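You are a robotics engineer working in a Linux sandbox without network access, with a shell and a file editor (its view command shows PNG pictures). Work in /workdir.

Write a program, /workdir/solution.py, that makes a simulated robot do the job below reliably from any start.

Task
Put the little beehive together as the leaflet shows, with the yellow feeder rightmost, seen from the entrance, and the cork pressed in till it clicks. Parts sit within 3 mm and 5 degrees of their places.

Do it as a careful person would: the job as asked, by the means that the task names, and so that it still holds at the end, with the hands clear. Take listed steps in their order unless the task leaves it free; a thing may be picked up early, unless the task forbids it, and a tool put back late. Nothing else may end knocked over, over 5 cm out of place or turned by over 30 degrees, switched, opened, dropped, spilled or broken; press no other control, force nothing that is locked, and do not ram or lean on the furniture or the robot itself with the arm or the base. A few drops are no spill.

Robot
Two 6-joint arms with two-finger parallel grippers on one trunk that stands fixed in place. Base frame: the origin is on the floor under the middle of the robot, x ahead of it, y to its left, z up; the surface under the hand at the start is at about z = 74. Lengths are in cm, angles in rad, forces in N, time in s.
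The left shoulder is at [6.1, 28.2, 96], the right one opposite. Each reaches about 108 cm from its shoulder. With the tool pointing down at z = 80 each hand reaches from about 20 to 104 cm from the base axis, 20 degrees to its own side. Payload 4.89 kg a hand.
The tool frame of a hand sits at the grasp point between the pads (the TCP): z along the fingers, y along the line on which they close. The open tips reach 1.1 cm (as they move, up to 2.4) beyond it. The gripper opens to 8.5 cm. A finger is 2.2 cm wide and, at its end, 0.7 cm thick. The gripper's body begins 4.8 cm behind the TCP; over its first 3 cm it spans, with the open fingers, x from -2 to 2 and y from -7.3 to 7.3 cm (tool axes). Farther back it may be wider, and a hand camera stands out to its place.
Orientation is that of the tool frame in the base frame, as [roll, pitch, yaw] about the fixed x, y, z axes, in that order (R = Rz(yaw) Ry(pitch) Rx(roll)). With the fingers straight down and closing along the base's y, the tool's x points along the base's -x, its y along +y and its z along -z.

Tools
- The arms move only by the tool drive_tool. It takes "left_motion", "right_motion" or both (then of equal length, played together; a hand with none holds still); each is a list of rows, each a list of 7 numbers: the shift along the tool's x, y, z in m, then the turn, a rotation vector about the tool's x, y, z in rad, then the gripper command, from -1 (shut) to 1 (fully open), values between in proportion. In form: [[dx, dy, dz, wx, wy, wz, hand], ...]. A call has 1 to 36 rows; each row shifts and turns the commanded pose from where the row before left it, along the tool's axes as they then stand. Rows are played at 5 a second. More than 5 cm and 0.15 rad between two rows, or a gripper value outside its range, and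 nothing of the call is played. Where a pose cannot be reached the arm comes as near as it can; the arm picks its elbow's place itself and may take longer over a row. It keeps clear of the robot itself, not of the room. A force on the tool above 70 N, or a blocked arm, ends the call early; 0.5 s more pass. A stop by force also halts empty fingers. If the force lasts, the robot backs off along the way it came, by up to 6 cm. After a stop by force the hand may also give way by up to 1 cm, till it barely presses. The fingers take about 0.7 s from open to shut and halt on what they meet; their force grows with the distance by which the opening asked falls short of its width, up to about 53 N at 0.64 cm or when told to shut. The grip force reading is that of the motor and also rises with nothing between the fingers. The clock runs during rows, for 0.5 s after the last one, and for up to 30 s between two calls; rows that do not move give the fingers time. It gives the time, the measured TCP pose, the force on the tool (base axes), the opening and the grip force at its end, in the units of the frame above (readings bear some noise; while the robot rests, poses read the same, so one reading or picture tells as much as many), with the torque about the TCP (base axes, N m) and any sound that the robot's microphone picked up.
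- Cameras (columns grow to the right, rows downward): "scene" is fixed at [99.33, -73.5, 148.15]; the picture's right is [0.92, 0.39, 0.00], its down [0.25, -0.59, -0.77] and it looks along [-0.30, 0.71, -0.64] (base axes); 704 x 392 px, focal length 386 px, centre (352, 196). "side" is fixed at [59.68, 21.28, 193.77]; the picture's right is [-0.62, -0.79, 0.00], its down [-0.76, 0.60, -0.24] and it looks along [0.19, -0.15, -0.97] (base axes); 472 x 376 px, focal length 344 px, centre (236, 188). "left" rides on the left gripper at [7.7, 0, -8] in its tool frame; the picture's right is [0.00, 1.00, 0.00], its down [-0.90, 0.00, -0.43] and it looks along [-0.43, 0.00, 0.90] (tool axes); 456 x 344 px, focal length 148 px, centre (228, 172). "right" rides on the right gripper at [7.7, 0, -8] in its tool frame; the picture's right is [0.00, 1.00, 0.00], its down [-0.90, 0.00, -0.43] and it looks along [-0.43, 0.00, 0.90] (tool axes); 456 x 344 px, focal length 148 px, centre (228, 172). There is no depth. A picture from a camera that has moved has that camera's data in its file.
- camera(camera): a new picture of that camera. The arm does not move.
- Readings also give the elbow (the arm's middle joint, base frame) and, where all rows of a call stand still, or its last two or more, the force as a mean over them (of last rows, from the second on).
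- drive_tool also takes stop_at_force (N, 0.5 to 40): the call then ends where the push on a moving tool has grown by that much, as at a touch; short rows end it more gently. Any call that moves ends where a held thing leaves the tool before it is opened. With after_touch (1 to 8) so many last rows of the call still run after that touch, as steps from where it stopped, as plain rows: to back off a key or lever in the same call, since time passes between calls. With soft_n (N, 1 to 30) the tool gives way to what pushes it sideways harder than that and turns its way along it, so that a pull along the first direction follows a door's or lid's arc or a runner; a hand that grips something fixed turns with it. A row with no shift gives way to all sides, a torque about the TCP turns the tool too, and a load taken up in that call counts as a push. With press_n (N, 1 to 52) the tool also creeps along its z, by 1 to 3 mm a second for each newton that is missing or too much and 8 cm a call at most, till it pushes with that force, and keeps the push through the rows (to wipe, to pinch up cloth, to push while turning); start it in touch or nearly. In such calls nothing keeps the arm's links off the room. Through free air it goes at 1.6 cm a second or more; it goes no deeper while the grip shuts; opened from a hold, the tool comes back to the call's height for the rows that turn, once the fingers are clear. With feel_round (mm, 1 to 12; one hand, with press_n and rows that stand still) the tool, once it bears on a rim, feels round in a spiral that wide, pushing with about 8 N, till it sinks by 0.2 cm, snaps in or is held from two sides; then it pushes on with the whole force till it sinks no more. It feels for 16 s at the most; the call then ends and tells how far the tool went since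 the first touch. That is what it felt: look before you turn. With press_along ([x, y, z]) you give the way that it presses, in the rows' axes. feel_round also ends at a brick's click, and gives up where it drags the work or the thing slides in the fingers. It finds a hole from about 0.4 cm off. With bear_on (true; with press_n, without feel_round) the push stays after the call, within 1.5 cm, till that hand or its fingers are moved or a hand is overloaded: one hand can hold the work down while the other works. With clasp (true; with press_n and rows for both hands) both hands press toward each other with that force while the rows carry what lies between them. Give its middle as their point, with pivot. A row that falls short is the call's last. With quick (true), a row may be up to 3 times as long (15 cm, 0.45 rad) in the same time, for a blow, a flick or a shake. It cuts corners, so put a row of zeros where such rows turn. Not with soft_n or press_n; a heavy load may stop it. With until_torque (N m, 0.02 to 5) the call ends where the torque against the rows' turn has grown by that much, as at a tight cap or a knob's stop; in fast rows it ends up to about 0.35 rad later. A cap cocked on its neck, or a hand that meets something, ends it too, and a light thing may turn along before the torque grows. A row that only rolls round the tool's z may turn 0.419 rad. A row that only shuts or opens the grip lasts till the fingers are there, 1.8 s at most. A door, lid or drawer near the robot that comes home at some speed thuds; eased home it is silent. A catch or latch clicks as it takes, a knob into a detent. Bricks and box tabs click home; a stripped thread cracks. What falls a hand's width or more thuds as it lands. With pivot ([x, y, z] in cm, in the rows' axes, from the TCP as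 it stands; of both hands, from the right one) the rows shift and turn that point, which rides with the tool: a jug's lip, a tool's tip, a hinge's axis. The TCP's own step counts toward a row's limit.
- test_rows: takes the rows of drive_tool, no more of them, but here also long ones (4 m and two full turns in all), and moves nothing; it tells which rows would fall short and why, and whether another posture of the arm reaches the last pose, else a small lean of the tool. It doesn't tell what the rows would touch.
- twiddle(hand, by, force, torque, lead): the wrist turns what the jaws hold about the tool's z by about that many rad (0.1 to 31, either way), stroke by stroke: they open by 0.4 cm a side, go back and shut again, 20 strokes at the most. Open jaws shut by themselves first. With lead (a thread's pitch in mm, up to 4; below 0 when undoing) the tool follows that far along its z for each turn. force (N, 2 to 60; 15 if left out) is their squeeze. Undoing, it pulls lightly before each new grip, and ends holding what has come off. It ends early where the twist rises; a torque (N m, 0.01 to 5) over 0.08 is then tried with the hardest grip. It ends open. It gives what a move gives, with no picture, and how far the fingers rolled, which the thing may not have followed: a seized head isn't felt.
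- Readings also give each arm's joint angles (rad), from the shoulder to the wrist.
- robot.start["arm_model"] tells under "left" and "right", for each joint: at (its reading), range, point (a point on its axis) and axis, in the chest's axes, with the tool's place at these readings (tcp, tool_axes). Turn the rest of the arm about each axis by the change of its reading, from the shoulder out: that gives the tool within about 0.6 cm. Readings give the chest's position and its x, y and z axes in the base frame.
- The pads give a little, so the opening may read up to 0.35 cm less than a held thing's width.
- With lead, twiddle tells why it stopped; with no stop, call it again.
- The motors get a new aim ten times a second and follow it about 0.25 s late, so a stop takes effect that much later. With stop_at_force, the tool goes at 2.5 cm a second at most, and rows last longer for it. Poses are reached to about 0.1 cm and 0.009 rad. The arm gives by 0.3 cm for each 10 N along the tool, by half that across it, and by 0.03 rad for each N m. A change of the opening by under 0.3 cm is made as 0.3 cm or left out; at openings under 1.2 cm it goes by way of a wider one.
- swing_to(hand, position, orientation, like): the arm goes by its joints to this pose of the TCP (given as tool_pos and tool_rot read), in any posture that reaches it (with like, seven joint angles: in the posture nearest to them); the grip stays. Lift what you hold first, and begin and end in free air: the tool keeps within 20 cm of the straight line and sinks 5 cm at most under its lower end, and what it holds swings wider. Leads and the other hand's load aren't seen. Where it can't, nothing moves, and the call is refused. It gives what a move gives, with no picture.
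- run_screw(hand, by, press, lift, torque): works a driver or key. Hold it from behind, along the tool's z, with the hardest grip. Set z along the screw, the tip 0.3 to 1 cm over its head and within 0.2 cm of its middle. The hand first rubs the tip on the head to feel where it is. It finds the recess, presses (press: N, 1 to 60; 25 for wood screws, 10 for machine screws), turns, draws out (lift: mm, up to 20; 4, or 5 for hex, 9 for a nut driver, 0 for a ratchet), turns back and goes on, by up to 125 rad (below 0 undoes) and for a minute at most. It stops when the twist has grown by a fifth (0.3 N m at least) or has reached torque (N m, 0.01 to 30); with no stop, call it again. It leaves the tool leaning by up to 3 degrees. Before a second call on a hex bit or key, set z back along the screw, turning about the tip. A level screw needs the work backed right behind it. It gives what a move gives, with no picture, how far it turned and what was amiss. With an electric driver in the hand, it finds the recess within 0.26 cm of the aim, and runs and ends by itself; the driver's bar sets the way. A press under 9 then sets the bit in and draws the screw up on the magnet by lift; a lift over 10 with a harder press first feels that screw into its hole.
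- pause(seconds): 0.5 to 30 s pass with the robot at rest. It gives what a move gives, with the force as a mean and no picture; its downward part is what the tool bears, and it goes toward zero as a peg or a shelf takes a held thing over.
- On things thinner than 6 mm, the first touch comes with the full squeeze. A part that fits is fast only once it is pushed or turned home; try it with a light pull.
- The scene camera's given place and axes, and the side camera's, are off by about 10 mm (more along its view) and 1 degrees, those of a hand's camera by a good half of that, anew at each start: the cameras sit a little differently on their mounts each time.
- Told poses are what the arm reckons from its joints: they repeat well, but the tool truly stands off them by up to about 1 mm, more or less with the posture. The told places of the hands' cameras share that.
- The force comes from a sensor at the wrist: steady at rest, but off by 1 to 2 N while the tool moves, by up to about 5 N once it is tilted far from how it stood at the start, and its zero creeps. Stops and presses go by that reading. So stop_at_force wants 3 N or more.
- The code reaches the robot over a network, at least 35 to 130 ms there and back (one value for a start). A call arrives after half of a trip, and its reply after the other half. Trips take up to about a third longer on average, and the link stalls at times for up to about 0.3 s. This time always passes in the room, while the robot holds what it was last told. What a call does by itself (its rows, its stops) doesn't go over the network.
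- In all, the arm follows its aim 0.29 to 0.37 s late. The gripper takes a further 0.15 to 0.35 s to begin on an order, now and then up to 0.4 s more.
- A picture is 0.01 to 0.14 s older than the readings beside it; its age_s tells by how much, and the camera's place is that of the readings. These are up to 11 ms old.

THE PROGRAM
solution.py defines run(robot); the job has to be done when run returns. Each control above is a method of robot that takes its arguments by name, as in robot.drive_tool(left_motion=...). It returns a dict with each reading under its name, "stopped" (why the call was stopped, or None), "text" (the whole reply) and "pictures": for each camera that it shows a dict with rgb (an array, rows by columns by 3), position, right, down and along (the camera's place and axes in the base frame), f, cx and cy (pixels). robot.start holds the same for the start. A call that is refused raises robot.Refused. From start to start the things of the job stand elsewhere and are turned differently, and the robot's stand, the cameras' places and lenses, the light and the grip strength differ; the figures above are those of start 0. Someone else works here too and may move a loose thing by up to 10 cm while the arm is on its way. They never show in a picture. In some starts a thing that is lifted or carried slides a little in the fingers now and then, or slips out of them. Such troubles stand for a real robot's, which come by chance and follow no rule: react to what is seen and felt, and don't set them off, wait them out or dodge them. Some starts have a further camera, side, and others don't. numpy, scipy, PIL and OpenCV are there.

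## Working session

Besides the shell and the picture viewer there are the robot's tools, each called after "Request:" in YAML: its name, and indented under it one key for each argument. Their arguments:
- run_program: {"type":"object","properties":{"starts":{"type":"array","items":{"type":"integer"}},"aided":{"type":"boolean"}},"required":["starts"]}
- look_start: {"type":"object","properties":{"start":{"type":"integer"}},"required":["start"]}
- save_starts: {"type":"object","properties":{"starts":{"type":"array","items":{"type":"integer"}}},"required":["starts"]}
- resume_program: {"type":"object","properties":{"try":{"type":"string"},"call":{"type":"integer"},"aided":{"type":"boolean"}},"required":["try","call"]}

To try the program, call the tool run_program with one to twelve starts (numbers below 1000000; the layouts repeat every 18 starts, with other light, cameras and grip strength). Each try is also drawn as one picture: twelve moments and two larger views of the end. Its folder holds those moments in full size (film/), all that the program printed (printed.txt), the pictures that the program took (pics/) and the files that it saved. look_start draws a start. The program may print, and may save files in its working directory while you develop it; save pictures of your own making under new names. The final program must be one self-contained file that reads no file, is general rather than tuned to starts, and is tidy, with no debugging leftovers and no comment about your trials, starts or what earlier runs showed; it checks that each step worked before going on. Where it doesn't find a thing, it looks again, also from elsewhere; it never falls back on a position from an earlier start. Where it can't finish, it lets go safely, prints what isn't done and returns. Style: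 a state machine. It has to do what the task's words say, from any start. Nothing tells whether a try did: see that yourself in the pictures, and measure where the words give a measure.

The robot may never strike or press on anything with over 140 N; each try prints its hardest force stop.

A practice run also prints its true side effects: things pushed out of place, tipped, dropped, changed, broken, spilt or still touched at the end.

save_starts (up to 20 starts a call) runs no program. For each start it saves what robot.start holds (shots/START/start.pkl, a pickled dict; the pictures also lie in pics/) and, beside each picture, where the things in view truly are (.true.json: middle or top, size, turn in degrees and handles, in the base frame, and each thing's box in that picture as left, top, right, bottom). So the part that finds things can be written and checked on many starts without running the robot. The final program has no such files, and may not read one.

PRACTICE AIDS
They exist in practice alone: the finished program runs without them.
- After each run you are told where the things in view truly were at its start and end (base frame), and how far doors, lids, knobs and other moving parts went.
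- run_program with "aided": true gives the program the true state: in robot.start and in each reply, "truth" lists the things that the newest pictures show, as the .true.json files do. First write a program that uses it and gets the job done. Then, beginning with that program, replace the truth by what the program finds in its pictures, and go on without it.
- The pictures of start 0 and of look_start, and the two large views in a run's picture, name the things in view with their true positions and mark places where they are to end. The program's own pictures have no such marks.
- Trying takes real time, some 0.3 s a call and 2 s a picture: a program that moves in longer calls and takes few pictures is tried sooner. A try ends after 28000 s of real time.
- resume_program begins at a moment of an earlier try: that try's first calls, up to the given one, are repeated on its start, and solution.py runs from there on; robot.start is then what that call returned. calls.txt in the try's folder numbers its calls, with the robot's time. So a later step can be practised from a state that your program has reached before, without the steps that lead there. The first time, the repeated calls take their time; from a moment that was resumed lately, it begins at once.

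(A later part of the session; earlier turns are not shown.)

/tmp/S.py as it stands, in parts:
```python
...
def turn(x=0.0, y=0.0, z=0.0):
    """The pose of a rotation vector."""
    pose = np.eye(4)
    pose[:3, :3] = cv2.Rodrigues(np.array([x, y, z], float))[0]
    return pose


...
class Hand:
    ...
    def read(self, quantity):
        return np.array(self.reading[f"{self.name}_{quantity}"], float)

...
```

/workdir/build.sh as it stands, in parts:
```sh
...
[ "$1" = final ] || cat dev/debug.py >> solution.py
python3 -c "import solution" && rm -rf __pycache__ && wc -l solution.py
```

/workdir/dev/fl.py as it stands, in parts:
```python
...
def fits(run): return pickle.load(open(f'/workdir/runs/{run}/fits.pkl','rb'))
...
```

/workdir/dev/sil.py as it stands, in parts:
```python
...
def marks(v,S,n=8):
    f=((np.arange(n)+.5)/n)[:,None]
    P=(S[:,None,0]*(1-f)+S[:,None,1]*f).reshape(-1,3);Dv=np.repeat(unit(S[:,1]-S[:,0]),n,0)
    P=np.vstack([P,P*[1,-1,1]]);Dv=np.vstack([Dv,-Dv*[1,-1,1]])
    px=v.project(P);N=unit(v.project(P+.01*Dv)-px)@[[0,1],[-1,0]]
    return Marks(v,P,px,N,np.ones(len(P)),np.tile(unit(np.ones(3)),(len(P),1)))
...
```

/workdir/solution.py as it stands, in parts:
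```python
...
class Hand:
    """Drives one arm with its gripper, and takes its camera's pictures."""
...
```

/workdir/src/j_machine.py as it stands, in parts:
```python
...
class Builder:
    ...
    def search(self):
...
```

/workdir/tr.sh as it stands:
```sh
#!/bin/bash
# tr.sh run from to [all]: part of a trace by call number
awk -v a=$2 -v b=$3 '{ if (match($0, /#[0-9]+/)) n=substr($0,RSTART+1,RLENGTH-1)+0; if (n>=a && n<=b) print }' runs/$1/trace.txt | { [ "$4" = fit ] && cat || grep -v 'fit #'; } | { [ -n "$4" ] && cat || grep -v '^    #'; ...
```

```bash
cd /workdir && grep -n "cork" runs/013_start57/trace.txt | head -20; ./tr.sh 013_start57 400 430 all | cut -c1-220
```

```text
28:   cork [ 90.69 -16.25  74.01  -0.01  -0.03  -0.74]
918:== cork at [ 90.69 -16.25  74.01  -0.01  -0.03  -0.74] right lean 10 cant 0 Pinch(x=0, y=0, bottom=1.1, heading=np.float64(1.1780972450961724), width=3.0, openings=(5.0, 4.0), drawback=0.0) open 5.0/5.0 cost 0.4 -> hive [77.87  0.26 98.75 -0.01  0.01 22.79] attempt 1
925:      locate cork True err [-0.08  0.02 -0.06] yaw -48.7 tilt 0.0/0
932:      locate cork True err [-0.2   0.09 -0.08] yaw -48.7 tilt 0.1/0
980:  CHECKED cork m 0.53 0.65 aside 0.19 proud 0.04 OK err [ 0.15 -0.   -0.62] yaw -51.1 tilt 0.1/12
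 #400 t675 r rows 2 [90.26, -15.98, 77.69] w 3.0 F [-0.1, 0.0, 1.0] T [-0.01, 0.01, -0.01]
 misfit aside 20.69 proud -24.78
 #401 t683 r rows 35 sf14 [90.3, -16.03, 93.28] w 3.0 F [0.3, 0.2, 0.2] T [-0.02, 0.04, -0.04]
 #402 t686 r rows 14 sf14 [90.27, -15.94, 98.87] w 3.0 F [0.1, 0.3, 0.5] T [-0.03, 0.01, -0.04]
 hold [ 0.17 0. 0.05 0. -0. 0. ] err [-0.19 0.15 -0.01] yaw -48.8 tilt 0.2/0
CARRY #403 real 760
 #404 t689 r rows 7 [82.8, -2.77, 107.45] w 3.0 F [-0.5, -0.1, 1.0] T [0.04, -0.05, 0.0]
 hold [ 0.17 0. 0.05 0. -0. 0. ] err [-0.24 0.04 -0.03] yaw -48.5 tilt 0.3/1
 hive [ 78.01 0.42 73.96 -0.02 0.02 -89.71] err [-0.08 0.02 -0.04] yaw 0.3 tilt 0.0/0
 #406 t690 r rows 3 [77.77, 0.39, 107.33] w 3.0 F [0.1, 0.3, 1.0] T [-0.01, 0.02, -0.03]
PRESS #406 real 763
 hold [ 0.17 0. 0.05 0. -0. 0. ] err [-0.18 0.09 -0.05] yaw -48.9 tilt 0.2/0
 hive [ 78.02 0.43 73.98 -0.01 0.02 -89.68] err [-0.07 0.02 -0.02] yaw 0.3 tilt 0.0/0
 #408 t692 r rows 2 sf5.0 [77.79, 0.38, 107.32] w 3.0 F [0.3, 0.3, 0.9] T [-0.01, 0.04, -0.03]
 #409 t694 r rows 10 sf5.0 [77.79, 0.47, 103.41] w 3.0 F [-0.1, 0.1, 0.8] T [-0.01, 0.01, -0.01]
 #410 t696 r rows 9 sf5.0 [77.81, 0.47, 103.26] w 3.0 F [0.1, 0.3, 0.7] T [0.0, 0.0, 0.0]  TOUCH
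 lower -0.5 -> 0.90
 #411 t700 r rows 15 {'press_n': 52.0, 'press_along': [0.1819802944444177, -0.0015660590809109221, 0.9833009304851075]} [77.56, 0.49, 102.78] w 2.97 F [-8.1, -4.3, 53.1] 
 #412 t702 r rows 10 {'press_n': 6.0, 'press_along': [0.1819802944444177, -0.0015660590809109221, 0.9833009304851075]} [77.68, 0.46, 102.85] w 2.97 F [-2.4, -0.4, 5.8] T 
 #413 t719 r rows 15 {'press_n': 52.0, 'press_along': [0.1750927769143183, -0.00747528998612898, 0.984523559653123], 'feel_round': 4} [77.34, 0.39, 102.8] w 2.97 F [3.9, 
 #414 t722 r rows 10 {'press_n': 6.0, 'press_along': [0.1750927769143183, -0.00747528998612898, 0.984523559653123]} [77.33, 0.4, 102.8] w 2.97 F [2.5, -0.6, 5.5] T [0.0, 
 #415 t724 r rows 2 [77.33, 0.4, 102.81] w 5.02 F [-0.2, 0.2, 0.3] T [0.0, -0.03, -0.02]
 #416 t726 r rows 8 sf8 [77.28, 0.33, 105.42] w 5.02 F [-0.2, 0.1, 0.6] T [0.0, -0.02, -0.03]
 #417 t728 r rows 2 [77.28, 0.33, 105.42] w 0.0 F [-0.1, 0.2, 0.5] T [-0.01, -0.01, -0.05]
 #418 t730 r rows 12 sf4 [77.41, 0.41, 103.82] w 0.0 F [-0.5, 0.2, 1.5] T [0.0, -0.06, 0.0]  TOUCH
 #419 t734 r rows 15 {'press_n': 52.0, 'press_along': [0.1839465335280412, 0.004514269830441208, 0.9829258843732396]} [77.41, 0.45, 103.56] w 0.0 F [-1.0, -0.3, 51.2] T [
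 #420 t737 r rows 10 {'press_n': 6.0, 'press_along': [0.1839465335280412, 0.004514269830441208, 0.9829258843732396]} [77.47, 0.46, 103.66] w 0.0 F [0.2, 2.2, 5.4] T [0.03
 #421 t739 r rows 2 [77.48, 0.46, 103.67] w 5.05 F [0.1, -0.3, 1.1] T [0.06, 0.03, 0.01]
 #422 t741 r rows 8 sf8 [77.44, 0.44, 106.3] w 5.05 F [-0.1, 0.2, 0.4] T [-0.01, -0.01, -0.03]
CHECK #422 real 854
 #424 t743 r rows 3 [80.44, -4.78, 108.32] w 5.05 F [-0.2, 0.5, 0.3] T [-0.06, -0.02, -0.03]
 hive [ 78.13 0.37 73.98 -0.09 0.01 -89.58] err [-0.05 0.1 -0.02] yaw 0.4 tilt 0.1/0
 misfit aside 0.19 proud 0.04
 CHECKED cork m 0.53 0.65 aside 0.19 proud 0.04 OK err [ 0.15 -0. -0.62] yaw -51.1 tilt 0.1/12
CHOOSE #425 real 856
== roof at [ 74.48 -19.53 74.03 -0.2 -0.05 -0.06] right lean 10 cant 0 Pinch(x=0, y=0, bottom=3.9, heading=0, width=1.8, openings=(3.6,), drawback=0.0) open 3.6/3.6 cost 
APPROACH #425 real 856
 #426 t747 r rows 15 [74.49, -19.89, 83.69] w 5.05 F [-0.1, 0.1, 0.7] T [-0.02, -0.03, 0.0]
 #427 t748 r rows 2 [74.5, -19.88, 83.69] w 3.63 F [-0.1, 0.3, 0.7] T [-0.06, -0.03, 0.0]
 locate roof True err [-0.06 0.06 0.01] yaw 0.0 tilt 0.2/0
GRASP #428 real 858
 #429 t750 r rows 2 [74.49, -19.86, 83.71] w 3.63 F [-0.6, 0.2, 0.4] T [-0.02, -0.1, -0.02]
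 #430 t752 r rows 9 sf4 [74.4, -19.89, 80.52] w 3.63 F [0.0, 0.1, 0.3] T [-0.01, -0.02, 0.01]
```

```bash
cd /workdir && ./tr.sh 013_start58 400 452 all | cut -c1-200
```

```text
 #401 t673 l rows 2 [63.63, -2.02, 105.96] w 3.0 F [-0.4, 0.1, -1.8] T [-0.01, -0.06, -0.02]
 #402 t674 l rows 3 [66.6, -7.17, 107.51] w 3.0 F [-0.4, 0.3, -1.3] T [-0.06, -0.06, -0.01]
 hive [ 71.75 -1.88 73.95 -0.04 0.01 -179.48] err [-0.04 0.02 0. ] yaw 0.5 tilt 0.0/0
 misfit aside 0.08 proud 0.04
 CHECKED inner cover m 0.66 0.66 aside 0.08 proud 0.04 OK err [-0.04 0.12 -0.05] yaw 0.5 tilt 0.0/0
CHOOSE #403 real 790
== cork at [102.01 -23.96 73.97 0.03 -0.03 0.07] right lean 20 cant 0 Pinch(x=0, y=0, bottom=1.1, heading=np.float64(1.9634954084936207), width=3.0, openings=(5.0, 4.0), 
APPROACH #403 real 790
 #404 t679 l rows 17 [55.82, 46.13, 107.84] w 3.0 F [-0.4, -0.4, -0.5] T [0.04, -0.07, -0.01]
 #405 t683 r rows 18 [101.26, -24.19, 80.73] w 2.16 F [0.1, -1.1, -1.3] T [0.15, -0.07, 0.06]
 #406 t685 r rows 2 [101.25, -24.18, 80.73] w 4.96 F [0.1, -1.2, -1.4] T [0.16, -0.07, 0.06]
 locate cork True err [-0.1 0.04 -0.09] yaw 45.5 tilt 0.0/0
GRASP #407 real 796
 #408 t686 r rows 2 [101.2, -24.28, 80.75] w 4.96 F [0.2, -0.8, -1.9] T [0.11, -0.07, 0.04]
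 #409 t689 r rows 8 sf4 [101.28, -24.3, 77.7] w 4.96 F [-0.2, -1.2, -0.8] T [0.16, -0.07, 0.05]
 locate cork False err [-0.1 0.04 -0.09] yaw 45.5 tilt 0.0/0
 TROUBLE Trouble("the cork wasn't between the fingers")
RECOVER #410 real 798
 #411 t691 r rows 8 sf14 [101.27, -24.28, 80.41] w 4.96 F [-0.3, -0.8, -1.4] T [0.11, -0.11, 0.0]
CHOOSE #411 real 799
== cork at [102. -23.96 73.96 0. -0.03 0.5 ] right lean 20 cant 0 Pinch(x=0, y=0, bottom=1.1, heading=np.float64(1.5707963267948966), width=3.0, openings=(5.0, 4.0), draw
APPROACH #411 real 799
 #412 t693 r rows 5 [101.21, -23.97, 80.71] w 4.96 F [-0.4, -1.8, -1.2] T [0.23, -0.12, 0.05]
 locate cork True err [-0.09 0.07 -0.1 ] yaw 45.5 tilt 0.0/0
GRASP #413 real 800
 #414 t694 r rows 2 [101.14, -23.92, 80.78] w 4.96 F [0.1, -1.1, -1.6] T [0.13, -0.06, 0.03]
 #415 t697 r rows 8 sf4 [101.19, -23.99, 77.58] w 4.96 F [-0.1, -1.1, -1.1] T [0.13, -0.06, 0.06]
 locate cork False err [-0.09 0.07 -0.1 ] yaw 45.5 tilt 0.0/0
 TROUBLE Trouble("the cork wasn't between the fingers")
RECOVER #416 real 803
 #417 t699 r rows 8 sf14 [101.22, -23.99, 80.43] w 4.96 F [-0.3, -1.0, -1.7] T [0.13, -0.14, 0.01]
CHOOSE #417 real 804
== cork at [102.01 -23.93 73.95 -0.01 -0.03 0.54] right lean 30 cant 0 Pinch(x=0, y=0, bottom=1.1, heading=np.float64(1.1780972450961724), width=3.0, openings=(5.0, 4.0),
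APPROACH #417 real 804
 #418 t701 r rows 5 [100.96, -23.46, 80.7] w 4.96 F [0.2, -0.8, -1.0] T [0.07, -0.04, 0.03]
 locate cork True err [-0.11 0.15 -0.05] yaw 45.5 tilt 0.1/0
GRASP #419 real 805
 #420 t702 r rows 2 [100.84, -23.45, 80.7] w 4.96 F [-0.1, -1.0, -1.1] T [0.1, -0.08, 0.05]
 #421 t705 r rows 8 sf4 [100.88, -23.38, 77.72] w 4.96 F [-0.1, -0.6, -1.2] T [0.04, -0.11, 0.04]
 locate cork True err [-0.17 0.16 -0.05] yaw 45.6 tilt 0.2/0
 #423 t707 r rows 2 [100.88, -23.37, 77.74] w 3.0 F [0.4, -1.1, -1.0] T [0.11, -0.05, 0.06]
 misfit aside 37.32 proud -24.60
 #424 t709 r rows 6 sf14 [100.86, -23.36, 79.66] w 3.0 F [-0.1, -1.7, -1.3] T [0.17, -0.1, 0.09]
 hold [ 0.05 0. -0.03 -0. -0.16 0. ] err [-0.28 0.11 -0.01] yaw 45.5 tilt 0.2/0
CARRY #425 real 810
 #426 t713 r rows 15 [70.54, -7.94, 107.3] w 3.0 F [-0.2, -1.5, -1.7] T [0.18, -0.15, 0.08]
 hold [ 0.05 0. -0.03 -0. -0.16 0. ] err [-0.32 -0.04 0.03] yaw 46.2 tilt 0.3/0
 hive [ 71.8 -1.88 73.97 -0.01 0.04 -179.67] err [ 0. 0.11 -0.03] yaw 0.3 tilt 0.0/0
 #428 t714 r rows 3 [70.69, -1.85, 107.24] w 3.0 F [0.2, -1.8, -1.6] T [0.21, -0.11, 0.1]
PRESS #428 real 815
 hold [ 0.05 0. -0.03 -0. -0.16 0. ] err [-0.27 -0.04 -0.03] yaw 45.8 tilt 0.2/0
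 hive [ 71.83 -1.89 73.98 0.06 -0. -179.69] err [ 0.01 0.11 -0.02] yaw 0.3 tilt 0.0/0
 #430 t716 r rows 2 sf5.0 [70.68, -1.93, 107.28] w 3.0 F [-0.1, -1.4, -1.4] T [0.15, -0.13, 0.06]
 #431 t718 r rows 10 sf5.0 [70.66, -1.92, 103.35] w 3.0 F [0.4, -2.1, -1.0] T [0.23, -0.09, 0.13]
 #432 t720 r rows 9 sf5.0 [70.66, -1.91, 103.35] w 3.0 F [0.2, -1.7, 0.0] T [0.18, -0.17, 0.08]  TOUCH
 lower -0.5 -> 1.01
 #433 t724 r rows 15 {'press_n': 52.0, 'press_along': [0.5003474302699141, 0.0013789582684719949, 0.8658236237804947]} [70.4, -1.9, 102.5] w 3.0 F [-8.3, -3.7, 51.7] T [0
 #434 t726 r rows 10 {'press_n': 6.0, 'press_along': [0.5003474302699141, 0.0013789582684719949, 0.8658236237804947]} [70.57, -1.88, 102.6] w 3.0 F [-3.0, -2.1, 6.4] T [0
 #435 t743 r rows 15 {'press_n': 52.0, 'press_along': [0.5072579431291221, -0.0013725391716903287, 0.8617931859028792], 'feel_round': 4} [70.31, -2.13, 102.15] w 3.0 F [-
 #436 t746 r rows 10 {'press_n': 6.0, 'press_along': [0.5072579431291221, -0.0013725391716903287, 0.8617931859028792]} [70.34, -2.1, 102.29] w 3.0 F [3.2, 0.9, 6.9] T [0.
 #437 t748 r rows 2 [70.35, -2.1, 102.3] w 5.04 F [-0.2, -1.4, -1.8] T [0.15, -0.19, 0.1]
 #438 t750 r rows 8 sf8 [70.27, -2.19, 104.9] w 5.04 F [0.6, -1.4, -2.5] T [0.11, -0.17, 0.08]
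 #439 t752 r rows 2 [70.27, -2.19, 104.9] w 0.0 F [0.2, -1.6, -2.4] T [0.13, -0.2, 0.08]
 #440 t754 r rows 10 sf4 [70.41, -2.03, 103.86] w 0.0 F [0.0, -1.7, -0.8] T [0.21, -0.07, 0.12]  TOUCH
 #441 t758 r rows 15 {'press_n': 52.0, 'press_along': [0.5646424733950353, 0.008742330774051739, 0.8252893122360024]} [70.28, -2.06, 103.56] w 0.0 F [-0.3, -4.4, 50.9] T 
 #442 t761 r rows 10 {'press_n': 6.0, 'press_along': [0.5646424733950353, 0.008742330774051739, 0.8252893122360024]} [70.38, -2.02, 103.7] w 0.0 F [0.3, -2.2, 6.5] T [0.2
 #443 t763 r rows 2 [70.35, -2.0, 103.79] w 5.04 F [0.0, -2.1, -1.9] T [0.21, -0.17, 0.13]
 #444 t766 r rows 8 sf8 [70.44, -2.03, 106.31] w 5.04 F [-0.1, -1.9, -2.0] T [0.2, -0.18, 0.09]
CHECK #444 real 904
 #446 t767 r rows 3 [75.62, 0.96, 108.2] w 5.04 F [-0.2, -1.4, -2.1] T [0.13, -0.19, 0.06]
 hive [ 72.3 -1.95 73.98 -0.06 0.1 -179.57] err [-0.08 0.02 -0.02] yaw -0.6 tilt 0.1/0
 misfit aside 0.11 proud 0.01
 CHECKED cork m 0.50 0.62 aside 0.11 proud 0.01 OK err [ 0.22 0.02 -0.82] yaw 44.9 tilt 0.1/13
CHOOSE #447 real 906
== roof at [ 72.61 -18.56 74.01 -0.11 0.1 -1.06] right lean 0 cant 0 Pinch(x=0, y=0, bottom=3.9, heading=0, width=1.8, openings=(3.6,), drawback=0.0) open 3.6/3.6 cost 0.
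APPROACH #447 real 906
 #448 t772 r rows 18 [72.61, -18.56, 83.59] w 5.04 F [-0.7, -0.4, -1.1] T [0.06, -0.1, -0.01]
 #449 t773 r rows 2 [72.61, -18.54, 83.59] w 3.64 F [0.1, 0.0, -1.0] T [-0.02, 0.01, -0.01]
 locate roof True err [0.07 0.06 0.01] yaw -0.1 tilt 0.1/0
GRASP #450 real 909
 #451 t775 r rows 2 [72.7, -18.55, 83.61] w 3.64 F [-0.5, 0.0, -0.6] T [-0.01, -0.07, 0.0]
 #452 t777 r rows 9 sf4 [72.64, -18.52, 80.42] w 3.64 F [-0.6, 0.7, -0.3] T [-0.1, -0.1, 0.0]
```

```bash
cd /workdir && cat > dev/cork.py <<'E'
import re,glob,sys,numpy as np
np.set_printoptions(precision=2,suppress=True,linewidth=200)
for f in sorted(sum((glob.glob(f'/workdir/runs/{p}*/trace.txt') for p in sys.argv[1:]),[])):
    L=open(f).read().split('\n'); lean=None; locs=[]
    for i,l in enumerate(L):
        if l.startswith('== cork'): lean=re.search(r'(left|right) lean (\d+).*heading=np.float64\(([\d.]+)',l).groups(); locs=[]
        if 'locate cork True' in l: locs.append(np.array(re.search(r'err \[(.*?)\]',l)[1].split(),float))
        if l.startswith('PRESS'):
            seg=L[i:i+40]; seg=seg[:next((k for k,x in enumerate(seg) if x.startswith('CHECK')),40)]
            g=lambda key:np.array(re.search(r'err \[(.*?)\]',next(x for x in seg if x.startswith('      '+key)))[1].split(),float)
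            try: h,v=g('hold'),g('hive')
            except Exception as e: print(f,e); continue
            low=next(x for x in seg if 'lower' in x).split('->')[1]
            pr=next(x for x in seg if 'press_n' in x)
            F=re.search(r' F (\[.*?\])',pr)[1]
            print(f.split('/')[-2][-11:],lean[0][0],lean[1],'loc',*[x[:2] for x in locs],'hold',h[:2],'rel',(h-v)[:2],f'{np.linalg.norm((h-v)[:2]):.2f} touch',low,F,[('snap' in x) for x in seg if "'press_n': 5" in x])
E
python dev/cork.py 011 012 013
```

```text
011_start0 r 30 loc [0.03 0.  ] [-0.03 -0.17] hold [-0.05 -0.19] rel [-0.07 -0.11] 0.13 touch  1.05 [-4.3, -2.1, 51.9] [True]
011_start28 r 40 loc [0.07 0.01] [ 0.05 -0.  ] hold [0.17 0.06] rel [0.12 0.15] 0.19 touch  0.88 [5.3, 0.1, 52.2] [True]
011_start3 r 10 loc [-0.09  0.07] [-0.15  0.08] hold [-0.13  0.04] rel [-0.04 -0.01] 0.04 touch  0.80 [-7.7, -2.3, 51.9] [True, False]
012_start36 r 20 loc [ 0.11 -0.08] [ 0.02 -0.14] hold [-0.09 -0.05] rel [-0.16  0.01] 0.16 touch  1.04 [-3.3, -3.1, 50.4] [True]
012_start37 l 10 loc [-0.07  0.01] [-0.06 -0.  ] hold [-0.03  0.04] rel [-0.11  0.03] 0.11 touch  1.16 [-5.3, 3.2, 52.1] [True]
012_start38 l 10 loc [0.01 0.04] [0.04 0.01] hold [ 0.04 -0.02] rel [-0.05 -0.08] 0.09 touch  0.75 [-3.1, 1.9, 51.7] [True]
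012_start40 l 10 loc [0.02 0.01] [0.03 0.03] hold [0.05 0.  ] rel [0.   0.03] 0.03 touch  0.85 [-3.2, 1.1, 51.7] [True]
012_start41 r 0 loc [-0.07 -0.05] [-0.06 -0.04] hold [ 0.02 -0.06] rel [ 0.06 -0.04] 0.07 touch  0.77 [-2.6, -1.0, 52.3] [True]
012_start42 l 20 loc [-0.   -0.02] [-0.02  0.  ] hold [-0.05 -0.01] rel [0. 0.] 0.00 touch  0.93 [-0.9, 0.3, 51.5] [True]
012_start43 l 10 loc [-0.03 -0.02] [-0.03 -0.02] hold [-0.06 -0.  ] rel [0.03 0.08] 0.09 touch  0.77 [-3.9, 1.8, 52.3] [True]
012_start44 r 10 loc [-0.04  0.01] [-0.06  0.  ] hold [-0.06 -0.03] rel [ 0.01 -0.04] 0.04 touch  0.82 [-3.3, -2.8, 51.5] [True]
012_start46 r 40 loc [0.05 0.02] [0.24 0.24] hold [0.28 0.24] rel [0.29 0.19] 0.35 touch  0.82 [4.1, -1.5, 51.6] [True]
012_start46 r 10 loc [0.21 0.15] [0.2  0.11] hold [0.2  0.01] rel [ 0.13 -0.01] 0.13 touch  0.03 [-2.2, -2.5, 51.9] [False, False, False]
013_start48 l 10 loc [-0.05  0.04] [-0.05  0.01] hold [-0.04  0.02] rel [0.01 0.04] 0.04 touch  0.70 [-2.9, 0.3, 51.3] [True]
013_start49 l 10 loc [-0.02  0.02] [-0.03  0.03] hold [ 0.03 -0.06] rel [-0.03 -0.11] 0.11 touch  0.83 [-2.8, 1.7, 51.7] [True]
013_start50 r 10 loc [-0.02  0.01] [-0.04  0.09] hold [-0.03  0.11] rel [0.06 0.05] 0.08 touch  0.77 [-3.0, -1.4, 51.3] [True]
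013_start51 r 10 loc [-0.06  0.05] [-0.1   0.03] hold [-0.05 -0.02] rel [-0.14 -0.18] 0.23 touch  0.90 [-6.7, -8.2, 53.1] [True]
013_start52 r 10 loc [ 0.07 -0.06] [ 0.02 -0.09] hold [-0.01 -0.03] rel [-0.11 -0.08] 0.14 touch  0.81 [-7.4, -2.0, 52.6] [True]
013_start53 l 0 loc [ 0.04 -0.03] [0.06 0.01] hold [-0.    0.02] rel [-0.04  0.  ] 0.04 touch  0.79 [-3.5, 0.9, 52.0] [True]
013_start55 l 10 loc [ 0.01 -0.02] [0.04 0.02] hold [0.01 0.04] rel [0.03 0.02] 0.04 touch  0.78 [-2.0, -0.1, 51.5] [True]
013_start56 l 10 loc [-0.    0.04] [0.07 0.05] hold [0.01 0.08] rel [-0.09  0.01] 0.09 touch  0.75 [-3.2, 0.9, 52.3] [True]
013_start57 r 10 loc [-0.08  0.02] [-0.2   0.09] hold [-0.18  0.09] rel [-0.11  0.07] 0.13 touch  0.90 [-8.1, -4.3, 53.1] [False, False, False]
013_start58 r 30 loc [-0.11  0.15] [-0.17  0.16] hold [-0.27 -0.04] rel [-0.28 -0.15] 0.32 touch  1.01 [-8.3, -3.7, 51.7] [False, False, False]
013_start59 r 0 loc [-0.06  0.1 ] [-0.08  0.11] hold [-0.08  0.09] rel [-0.02  0.13] 0.13 touch  0.84 [-3.2, -0.5, 52.2] [True]
```

```bash
cd /workdir && grep -E "#(411|413|419) " runs/013_start57/trace.txt | cut -c100-700; grep -E "#(433|435|441) " runs/013_start58/trace.txt | cut -c100-700; cat dev/sv.py; ls runs/013_start57 runs/013_start57/pics | head -20; tail -3 runs/013_start57/calls.txt | cut -c1-300
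```

```text
1, 0.9833009304851075]} [77.56, 0.49, 102.78] w 2.97 F [-8.1, -4.3, 53.1] T [-0.14, -0.02, -0.03]
 0.984523559653123], 'feel_round': 4} [77.34, 0.39, 102.8] w 2.97 F [3.9, -0.9, 9.0] T [0.08, -0.04, 0.02] the right tool went since the first touch: [-0.35, -0.08, -0.07]
 0.9829258843732396]} [77.41, 0.45, 103.56] w 0.0 F [-1.0, -0.3, 51.2] T [-0.05, -0.08, 0.04]
, 0.8658236237804947]} [70.4, -1.9, 102.5] w 3.0 F [-8.3, -3.7, 51.7] T [0.1, -0.78, 0.04]
7, 0.8617931859028792], 'feel_round': 4} [70.31, -2.13, 102.15] w 3.0 F [-6.6, -1.1, 46.0] T [0.29, -0.85, 0.21] the right tool went since the first touch: [-0.24, -0.23, -0.46]
 0.8252893122360024]} [70.28, -2.06, 103.56] w 0.0 F [-0.3, -4.4, 50.9] T [0.18, -0.5, 0.15]
"""sv.py run n[,n..] [scale] [box]: show views with the fitted models"""
from fl import *
run=sys.argv[1]; ns=[int(x) for x in sys.argv[2].split(',')]; sc=int(sys.argv[3]) if len(sys.argv)>3 else 2
box=[int(x) for x in sys.argv[4].split(',')] if len(sys.argv)>4 else [60,20,400,344]
F=fits(run); ims=[]
for n in ns:
    fs=[f for f in F if f['n']==n]
    best={}
    for f in fs:
        k=tuple(g[0] for g in f['group'])
        if k not in best or f['match']>best[k]['match']+0.1: best[k]=f
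    im=None
    for f,col in zip(best.values(),[(255,0,255),(0,255,255),(255,255,0)]):
        v=view(run,f['views'][-1])
        if im is None: im=cv2.resize(v.raw,None,fx=sc,fy=sc,interpolation=cv2.INTER_CUBIC)
        print(n,[g[0] for g in f['group']],round(float(f['match']),2))
        if not os.environ.get('RAW'):
          for p in edge_marks(v,unpack(f['group']),f['pose'],unpack(f['others'])).pixels:
            q=((p+0.5)*sc-0.5); cv2.circle(im,(int(q[0]*16),int(q[1]*16)),12,col,-1,cv2.LINE_AA,4)
    ims.append(im[box[1]*sc:box[3]*sc,box[0]*sc:box[2]*sc])
side(ims,'/tmp/a.png')
runs/013_start57:
calls.txt
film
film.png
fits.pkl
pics
printed.txt
solution.py
trace.txt

runs/013_start57/pics:
000_left.json
000_left.png
000_right.json
000_right.png
000_scene.json
000_scene.png
000_side.json
000_side.png
001_left.json
448 774.8 s camera
449 776.3 s drive_tool
450 780.0 s drive_tool
```

```bash
cd /workdir && cat > dev/test_cork.py <<'E'

def run(robot):
    np.set_printoptions(precision=2, suppress=True, linewidth=200)
    class H(Hand):
        def __init__(s, robot, name):
            s.robot, s.name, s.reading = robot, name, robot.start
            s.opening = 0; s.held = None; s.clicked = False
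        def play(s, steps, **o):
            r = Hand.play(s, steps, **o)
            extra = [l[:150] for l in s.reading['text'].split('\n') if not l.startswith(('left_', 'right_', 'chest', 'time_s', 'left joints', 'right joints', 'truth'))]
            print(round(s.reading['time_s']), {k: v for k, v in o.items() if k != 'press_along'}, s.read('tool_pos'), 'F', s.read('wrist_force'), 'T', s.read('torque'), *extra)
            return r
    hand = H(robot, 'right')
    def show():
        T = robot.camera(camera='right')['truth']
        print('   ', [(t['name'], np.round(t['centre'], 2).tolist(), t['tilt']) for t in T if t['name'] in ('cork bung', 'inner cover')])
    show()
    #BODY
E
cat > dev/mk.sh <<'E'
#!/bin/bash
# mk.sh template bodyfile : test solution
cd /workdir; cat src/[a-i]_*.py > solution.py; python - "$1" >> solution.py <<P
import sys
print(open(sys.argv[1]).read().replace('    #BODY', '''$2'''))
P
python -c "import solution"; rm -rf __pycache__
E
chmod +x dev/mk.sh; dev/mk.sh dev/test_cork.py "    hand.feel(raised(hand.pose,-1.5),5,0.2); show()
    hand.push_down(52.0, feel_round=4); show()"
```

```text
(no output)
```

Request:
resume_program:
  try: "013_start57"
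  call: 409
  aided: true

```text
start 57: the program ran to its end; ended at 704 s after 6 calls; force stops 0; side effects: bh cork is still touched; picture: runs/014_start57/film.png
truly, at the start (base frame, cm): hive floor middle [83.5, 0.0, 75.9], turned -90.0 degrees; entrance block middle [66.0, 7.7, 75.0], turned -170.0 degrees; deep hive box middle [99.3, 41.3, 79.8], turned 26.0 degrees; deep frame middle [70.3, 38.5, 80.5], turned -9.0 degrees; deep frame middle [78.8, 37.1, 80.5], turned -9.0 degrees; deep frame middle [83.0, 36.4, 80.5], turned -9.0 degrees; frame feeder middle [74.5, 37.8, 80.5], turned -9.0 degrees; queen excluder middle [74.9, 19.6, 75.5], turned 7.0 degrees; shallow hive box middle [94.9, -39.8, 78.2], turned 117.0 degrees; shallow frame middle [69.3, -45.7, 77.3], turned -101.0 degrees; shallow frame middle [62.4, -26.7, 77.3], turned 177.0 degrees; shallow frame middle [98.1, -15.9, 77.3], turned -157.0 degrees; shallow frame middle [79.7, -36.5, 78.9], turned 0.0 degrees; inner cover middle [105.5, 11.6, 75.5], turned -162.0 degrees; hive roof middle [74.5, -19.5, 76.7], turned 0.0 degrees; cork bung middle [90.7, -16.2, 75.1], turned 48.0 degrees
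truly, at the end (base frame, cm): hive floor middle [76.6, 0.1, 75.9], turned -90.0 degrees; entrance block middle [71.8, 0.1, 76.2], turned -90.0 degrees; deep hive box middle [78.0, 0.2, 83.0], turned -90.0 degrees; deep frame middle [78.0, 5.4, 83.1], turned -90.0 degrees; deep frame middle [78.1, 2.0, 83.1], turned -90.0 degrees; deep frame middle [78.1, -1.6, 83.1], turned -90.0 degrees; frame feeder middle [78.1, -5.1, 83.1], turned -90.0 degrees; queen excluder middle [78.0, 0.3, 89.8], turned 90.0 degrees; shallow hive box middle [78.0, 0.3, 94.9], turned -90.0 degrees; shallow frame middle [78.1, -1.4, 95.0], turned -90.0 degrees; shallow frame middle [77.9, 5.6, 95.0], turned -90.0 degrees; shallow frame middle [78.0, -4.9, 95.0], turned -90.0 degrees; shallow frame middle [78.1, 2.1, 95.0], turned 90.0 degrees; inner cover middle [78.1, 0.4, 100.1], turned -90.0 degrees; hive roof middle [74.5, -19.5, 76.7], turned 0.0 degrees; cork bung middle [78.1, 0.4, 99.9], turned 72.0 degrees
    [('inner cover', [78.1, 0.4, 100.1], 0), ('cork bung', [78.3, 0.4, 100.8], 1)]
696 {'stop_at_force': 5} [ 77.8    0.46 103.27] F [-0.5 -0.3  1.9] T [ 0.06 -0.02  0.01] stopped in row 4 (right hand): the force on the tool changed by as much as was asked; the commanded pose now lies on the row's line, as far along as t
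    [('inner cover', [78.1, 0.4, 100.1], 0), ('cork bung', [78.3, 0.5, 100.6], 1)]
704 {'press_n': 6.0} [ 77.6    0.43 102.48] F [-2.5  0.9  5.7] T [-0.07  0.03 -0.06]
    [('inner cover', [78.1, 0.4, 100.1], 0), ('cork bung', [78.1, 0.4, 99.9], 0)]
```

Request:
resume_program:
  try: "013_start58"
  call: 431
  aided: true

```text
start 58: the program ran to its end; ended at 738 s after 6 calls; force stops 0; side effects: bh cover is still touched; bh cork is still touched; picture: runs/015_start58/film.png
truly, at the start (base frame, cm): hive floor middle [97.9, -2.5, 75.9], turned -24.0 degrees; entrance block middle [72.2, 6.9, 75.0], turned -155.0 degrees; deep hive box middle [102.8, 42.7, 79.8], turned 118.0 degrees; deep frame middle [65.8, 37.5, 80.5], turned 7.0 degrees; deep frame middle [74.3, 38.5, 80.5], turned 7.0 degrees; deep frame middle [78.6, 39.0, 80.5], turned 7.0 degrees; frame feeder middle [70.1, 38.0, 80.5], turned 7.0 degrees; queen excluder middle [71.0, 18.5, 75.5], turned 0.0 degrees; shallow hive box middle [98.1, -40.2, 78.2], turned 151.0 degrees; shallow frame middle [66.5, -36.3, 78.9], turned -3.0 degrees; shallow frame middle [70.8, -36.6, 78.9], turned -3.0 degrees; shallow frame middle [93.0, -20.7, 77.3], turned -32.0 degrees; shallow frame middle [79.4, -37.1, 78.9], turned -3.0 degrees; inner cover middle [93.8, 20.4, 75.5], turned 1.0 degrees; hive roof middle [72.6, -18.6, 76.7], turned -1.0 degrees; cork bung middle [79.2, -4.9, 75.1], turned 135.0 degrees
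truly, at the end (base frame, cm): hive floor middle [72.0, -0.5, 75.9], turned 180.0 degrees; entrance block middle [72.0, 4.5, 76.2], turned -180.0 degrees; deep hive box middle [72.1, -1.9, 83.0], turned 0.0 degrees; deep frame middle [77.3, -1.9, 83.1], turned 0.0 degrees; deep frame middle [70.4, -1.8, 83.1], turned 0.0 degrees; deep frame middle [73.8, -1.9, 83.1], turned 0.0 degrees; frame feeder middle [66.8, -1.9, 83.1], turned 0.0 degrees; queen excluder middle [72.2, -1.8, 89.8], turned 0.0 degrees; shallow hive box middle [72.3, -1.7, 94.9], turned 180.0 degrees; shallow frame middle [67.1, -1.6, 95.0], turned 0.0 degrees; shallow frame middle [70.6, -1.7, 95.0], turned 0.0 degrees; shallow frame middle [77.6, -1.6, 95.0], turned 0.0 degrees; shallow frame middle [74.1, -1.6, 95.0], turned 0.0 degrees; inner cover middle [72.4, -1.6, 100.1], turned 0.0 degrees; hive roof middle [72.6, -18.6, 76.7], turned -1.0 degrees; cork bung middle [72.4, -1.6, 99.9], turned 158.0 degrees
    [('inner cover', [71.8, -2.0, 100.1], 0), ('cork bung', [72.1, -1.9, 100.6], 0)]
720 {'stop_at_force': 5} [ 70.65  -1.92 103.33] F [ 0.2 -1.5 -1.1] T [ 0.19 -0.1   0.1 ] stopped in row 4 (right hand): the force on the tool changed by as much as was asked; the commanded pose now lies on the row's line, as far along as t
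    [('inner cover', [71.8, -2.0, 100.1], 0), ('cork bung', [72.1, -1.9, 100.6], 0)]
738 {'press_n': 6.0} [ 70.73  -1.58 102.13] F [-5.7 -3.9  5.6] T [ 0.25 -0.03  0.18]
    [('inner cover', [72.4, -1.6, 100.1], 0), ('cork bung', [72.4, -1.6, 99.9], 0)]
```

```bash
cd /workdir/dev && cat > drift.py <<'E'
from fl import *
import re
order=['hive floor','deep hive box','queen excluder','shallow hive box','inner cover','hive roof']
for run in sys.argv[1:]:
    F=fits(run); marks=[]; n=0
    for l in open(f'/workdir/runs/{run}/trace.txt'):
        m=re.search(r'#(\d+)',l)
        if m: n=int(m[1])
        m=re.match(r'  CHECKED (.*?) m ',l)
        if m: marks.append((n,m[1]))
    last={}; out=[]; k=0
    for n,name in marks:
        while k<len(F) and F[k]['n']<=n:
            for t in F[k]['truth'] or []:
                c=np.array(t['centre'][:2],float)
                if t['name']=='hive floor':
                    a=np.radians(t['yaw']); c=c+1.5*np.array([-np.sin(a),np.cos(a)])
                last[t['name']]=c
            k+=1
        if name in ('deep box','queen excluder','shallow box','inner cover','cork','roof'):
            upto={'deep box':1,'queen excluder':2,'shallow box':3,'inner cover':4,'cork':4,'roof':5}[name]
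            out.append(name[:4]+' '+' '.join('%d,%d'%tuple(np.rint(10*(last[o]-last[order[0]]))) for o in order[1:upto+1]))
    print(run[-2:],' | '.join(out))
E
python drift.py $(cd ../runs; ls -d 012* 013*)
```

```text
36 deep 0,1 | quee -1,1 -1,1 | shal -1,1 -1,2 0,2 | inne -1,1 -1,1 0,2 -1,2 | cork -1,1 0,1 0,2 1,2 | roof -1,1 -1,1 0,2 1,2 1,1
37 deep -1,1 | quee 0,1 -1,1 | shal 0,1 -1,1 -1,1 | inne 0,1 -1,1 -1,0 -2,0 | cork 0,1 -1,0 0,0 1,0 | roof 0,1 -1,0 0,0 1,-1 1,-2
38 deep 0,0 | quee 1,-1 0,0 | shal 1,-1 0,0 1,0 | inne 1,-1 0,0 1,1 1,1 | cork 1,-1 1,0 2,1 3,2 | roof 1,-1 1,0 2,1 3,2 2,2
39 deep -1,0 | quee -1,-1 -2,0 | shal -1,-1 -2,0 -1,0
40 deep -1,1 | quee -1,-1 -1,-1 | shal -1,-1 -1,-1 -2,-1 | inne -1,-1 -1,-2 -2,-2 -2,-2 | cork -1,-1 -1,-2 -2,-2 -1,-3 | roof -1,-1 -1,-2 -2,-2 -1,-3 -1,-2
41 deep 0,0 | quee 0,1 0,2 | shal 0,1 0,2 0,2 | inne 1,1 1,2 1,3 1,2 | cork 1,1 2,2 2,3 1,2 | roof 1,1 2,2 2,3 1,2 2,2
42 deep -1,0 | quee -2,0 -2,0 | shal -2,0 -2,0 -1,0 | inne -2,0 -1,1 -1,2 -1,2 | cork -2,0 -1,1 -1,1 0,2 | roof -2,0 -1,1 -1,1 0,2 0,3
43 deep 0,0 | quee 0,0 0,0 | shal 0,0 0,0 -1,0 | inne 0,0 -1,0 -1,0 0,0 | cork -1,0 -1,0 -1,0 0,0 | roof 1,0 2,0 3,0 4,-1 3,-1
44 deep 0,0 | quee 0,0 0,0 | shal 0,0 0,0 0,0 | inne 0,0 0,0 -1,1 0,0 | cork 0,0 0,0 0,1 0,1 | roof 0,0 0,0 0,1 0,1 1,1
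45 
46 deep -1,1 | quee -1,0 -1,1 | shal -1,0 -1,1 -1,2 | inne -1,0 -1,1 -1,2 -1,2 | cork 0,0 -1,1 -2,2 -3,3 | roof 0,0 -1,1 -2,2 -3,3 -2,4
47 deep 0,0 | quee 0,0 0,1
48 deep 0,1 | quee 0,1 0,0 | shal 0,1 0,1 0,2 | inne 0,1 -1,1 0,1 -1,2 | cork 0,1 0,1 0,1 -1,1 | roof 0,1 0,1 0,1 -1,1 -1,1
49 deep -1,-1 | quee -1,1 -1,1 | shal -1,1 -1,1 -1,2 | inne -1,1 -1,1 -1,2 -1,1 | cork -1,0 -1,1 -1,2 0,2 | roof -1,0 -1,1 -1,2 0,2 1,1
50 deep 0,0 | quee -1,0 -1,1 | shal -1,0 -1,1 -1,1 | inne -1,0 0,1 -1,2 -1,2 | cork -1,0 0,1 -1,2 -2,2 | roof -1,0 0,1 -1,2 -2,2 -2,2
51 deep 1,1 | quee 0,0 0,1 | shal 0,0 0,1 1,2 | inne 0,0 0,1 1,2 1,2 | cork 0,0 0,1 1,1 2,2 | roof 0,0 0,1 1,1 2,2 2,3
52 deep -1,0 | quee 0,1 1,2 | shal 0,1 1,2 2,2 | inne 0,1 1,0 2,-1 3,-1 | inne 0,1 1,0 2,-1 3,-1 | cork 1,1 2,0 3,0 4,0 | roof 1,1 2,0 3,0 4,0 5,0
53 deep 0,0 | quee 0,0 1,1 | shal 0,0 1,1 2,1 | inne 0,0 1,1 2,0 2,0 | cork 1,0 2,1 3,0 2,-1 | roof 1,0 2,1 3,0 2,-1 3,0
54 deep 0,1 | quee 1,0 1,0 | shal 1,0 1,0 0,1
55 deep 0,0 | quee 0,1 0,0 | shal 0,1 0,1 1,0 | inne 0,1 0,1 1,1 1,2 | cork 0,1 0,1 1,1 1,1 | roof 0,1 0,1 1,1 1,1 2,0
56 deep 1,0 | quee 1,1 2,1 | shal 1,1 2,1 3,2 | inne 1,1 2,1 2,2 3,3 | cork 1,1 2,1 3,1 4,2 | roof 1,1 2,1 3,1 5,2 5,2
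57 deep 0,0 | quee 0,0 -1,1 | shal 0,0 -1,1 -1,1 | inne -1,1 -2,2 -1,2 0,3 | cork -1,1 0,1 1,2 0,1 | roof -1,1 0,1 1,2 0,1 0,2
58 deep 0,1 | quee -1,1 -1,1 | shal -1,1 -1,1 -1,1 | inne -1,1 -1,1 -1,1 -1,0 | cork 0,0 1,1 2,1 3,0 | roof 0,0 1,1 2,1 3,0 3,0
59 deep 0,0 | quee -1,0 -2,0 | shal -1,0 -2,0 -1,0 | inne -1,0 -1,0 -2,0 -3,0 | cork -1,0 -1,0 -2,0 -3,-1 | roof -1,0 -1,0 -2,0 -3,-1 -2,0
```

```bash
cd /workdir/dev && cat > bias.py <<'E'
from fl import *
import re
rows={}
for run in sys.argv[1:]:
    F=fits(run); by={}
    for f in F: by.setdefault(f['n'],f)
    n=0; kind=None; hold=hive=None; out=[]
    for l in open(f'/workdir/runs/{run}/trace.txt'):
        m=re.search(r'#(\d+)',l)
        if m: n=int(m[1])
        m=re.match(r'== (.*) at .*(left|right) lean (\d+).*-> (\w+)',l)
        if m: kind,hand,lean,to=m.groups(); seq=[]
        if l.startswith('      hold') and 'err' in l: hold=np.array(re.search(r'err \[(.*?)\]',l)[1].split(),float); nh=n
        if l.startswith('      hive') and 'err' in l and hold is not None and nh==n: seq.append((hold,np.array(re.search(r'err \[(.*?)\]',l)[1].split(),float),by[n]['views'][0][1]))
        if l.startswith('CHECK ') and len(seq)>1:
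            h,v,P=seq[1]
            a=np.arctan2(P[1,0],P[0,0])+np.pi/2   # heading of the camera
            R=turn(z=-a)[:3,:3]
            rows.setdefault(kind,[]).append(np.r_[R@h,R@v,R@(h-v),(h-v)[:2]])
for k,r in rows.items():
    r=np.array(r); print(f'{k:16}',len(r),'mean',r.mean(0),'\n',' '*18,'sd  ',r.std(0))
E
python bias.py $(cd ../runs; ls -d 012* 013*)
```

```text
entrance block   23 mean [-0.04 -0.01 -0.05 -0.02 -0.01  0.02 -0.02 -0.01 -0.06  0.   -0.  ] 
                    sd   [0.07 0.05 0.12 0.07 0.05 0.05 0.06 0.05 0.11 0.07 0.05]
deep box         23 mean [-0.    0.02  0.08  0.02 -0.01  0.   -0.02  0.03  0.08  0.02 -0.03] 
                    sd   [0.07 0.07 0.07 0.07 0.07 0.05 0.07 0.05 0.06 0.08 0.05]
deep frame       70 mean [-0.01  0.01  0.05 -0.02 -0.01  0.05  0.    0.02 -0.01  0.01 -0.02] 
                    sd   [0.07 0.05 0.07 0.07 0.07 0.05 0.06 0.06 0.04 0.06 0.06]
feeder           23 mean [-0.02  0.02  0.02 -0.02 -0.03  0.07 -0.    0.05 -0.05 -0.   -0.05] 
                    sd   [0.06 0.06 0.07 0.07 0.08 0.05 0.06 0.06 0.04 0.06 0.06]
queen excluder   23 mean [-0.03  0.01  0.07 -0.02 -0.04  0.08 -0.01  0.05 -0.01  0.01 -0.05] 
                    sd   [0.06 0.06 0.09 0.08 0.1  0.06 0.06 0.07 0.07 0.06 0.07]
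shallow box      22 mean [ 0.   -0.    0.01 -0.02 -0.02 -0.07  0.03  0.02  0.08 -0.03 -0.02] 
                    sd   [0.08 0.06 0.08 0.09 0.09 0.07 0.05 0.06 0.05 0.05 0.06]
shallow frame    87 mean [ 0.01 -0.   -0.02  0.03 -0.01  0.02 -0.02  0.01 -0.05  0.01  0.  ] 
                    sd   [0.09 0.08 0.13 0.09 0.08 0.07 0.08 0.08 0.11 0.08 0.08]
inner cover      22 mean [ 0.03  0.01  0.09  0.01  0.    0.08  0.01  0.01  0.01 -0.01 -0.  ] 
                    sd   [0.11 0.06 0.06 0.07 0.09 0.06 0.08 0.07 0.06 0.06 0.08]
cork             19 mean [ 0.05  0.01 -0.   -0.02  0.01 -0.01  0.07 -0.01  0.01 -0.05 -0.01] 
                    sd   [0.08 0.04 0.12 0.06 0.06 0.05 0.08 0.06 0.11 0.08 0.08]
roof             20 mean [ 0.04  0.    0.01 -0.    0.01 -0.02  0.04 -0.01  0.03 -0.04  0.01] 
                    sd   [0.07 0.05 0.09 0.08 0.08 0.07 0.07 0.06 0.06 0.07 0.05]
```

```bash
cd /workdir/dev && grep -n -A14 "^== cork" ../runs/013_start57/trace.txt | grep -E "fit #|locate" | cut -c1-150; python sv.py 013_start57 396,399,407 6 178,110,278,220
```

```text
923-      fit #395 n1 match 0.93 3 moved [-0.07  0.07 -0.01 -0.   -0.    0.07]
924-      fit #395 n1 match 0.93 12 moved [-0.07  0.07 -0.01 -0.   -0.    0.48]
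925-      locate cork True err [-0.08  0.02 -0.06] yaw -48.7 tilt 0.0/0
930-      fit #399 n1 match 0.80 3 moved [-0.13  0.07 -0.03 -0.02 -0.09 -0.04]
931-      fit #399 n1 match 0.79 12 moved [-0.13  0.07 -0.03 -0.01 -0.08  0.17]
932-      locate cork True err [-0.2   0.09 -0.08] yaw -48.7 tilt 0.1/0Traceback (most recent call last):
  File "/workdir/dev/sv.py", line 20, in <module>
    ims.append(im[box[1]*sc:box[3]*sc,box[0]*sc:box[2]*sc])
               ~~^^^^^^^^^^^^^^^^^^^^^^^^^^^^^^^^^^^^^^^^^
TypeError: 'NoneType' object is not subscriptable
```

View /tmp/a.png

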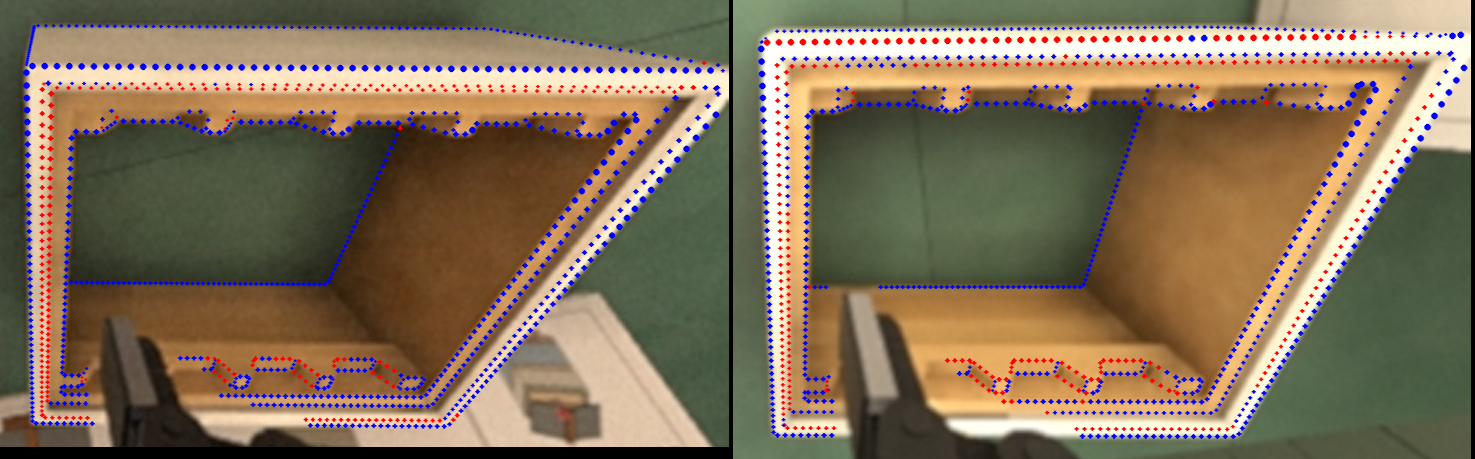

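```bash
cd /workdir/dev && python sv.py 013_start57 395,399,407 7 193,140,263,240
```

```text
395 ['cork'] 0.93
399 ['cork'] 0.8
407 ['cork'] 0.76
407 ['inner cover', 'shallow box', 'shallow frame', 'shallow frame', 'shallow frame', 'shallow frame'] 0.78
```

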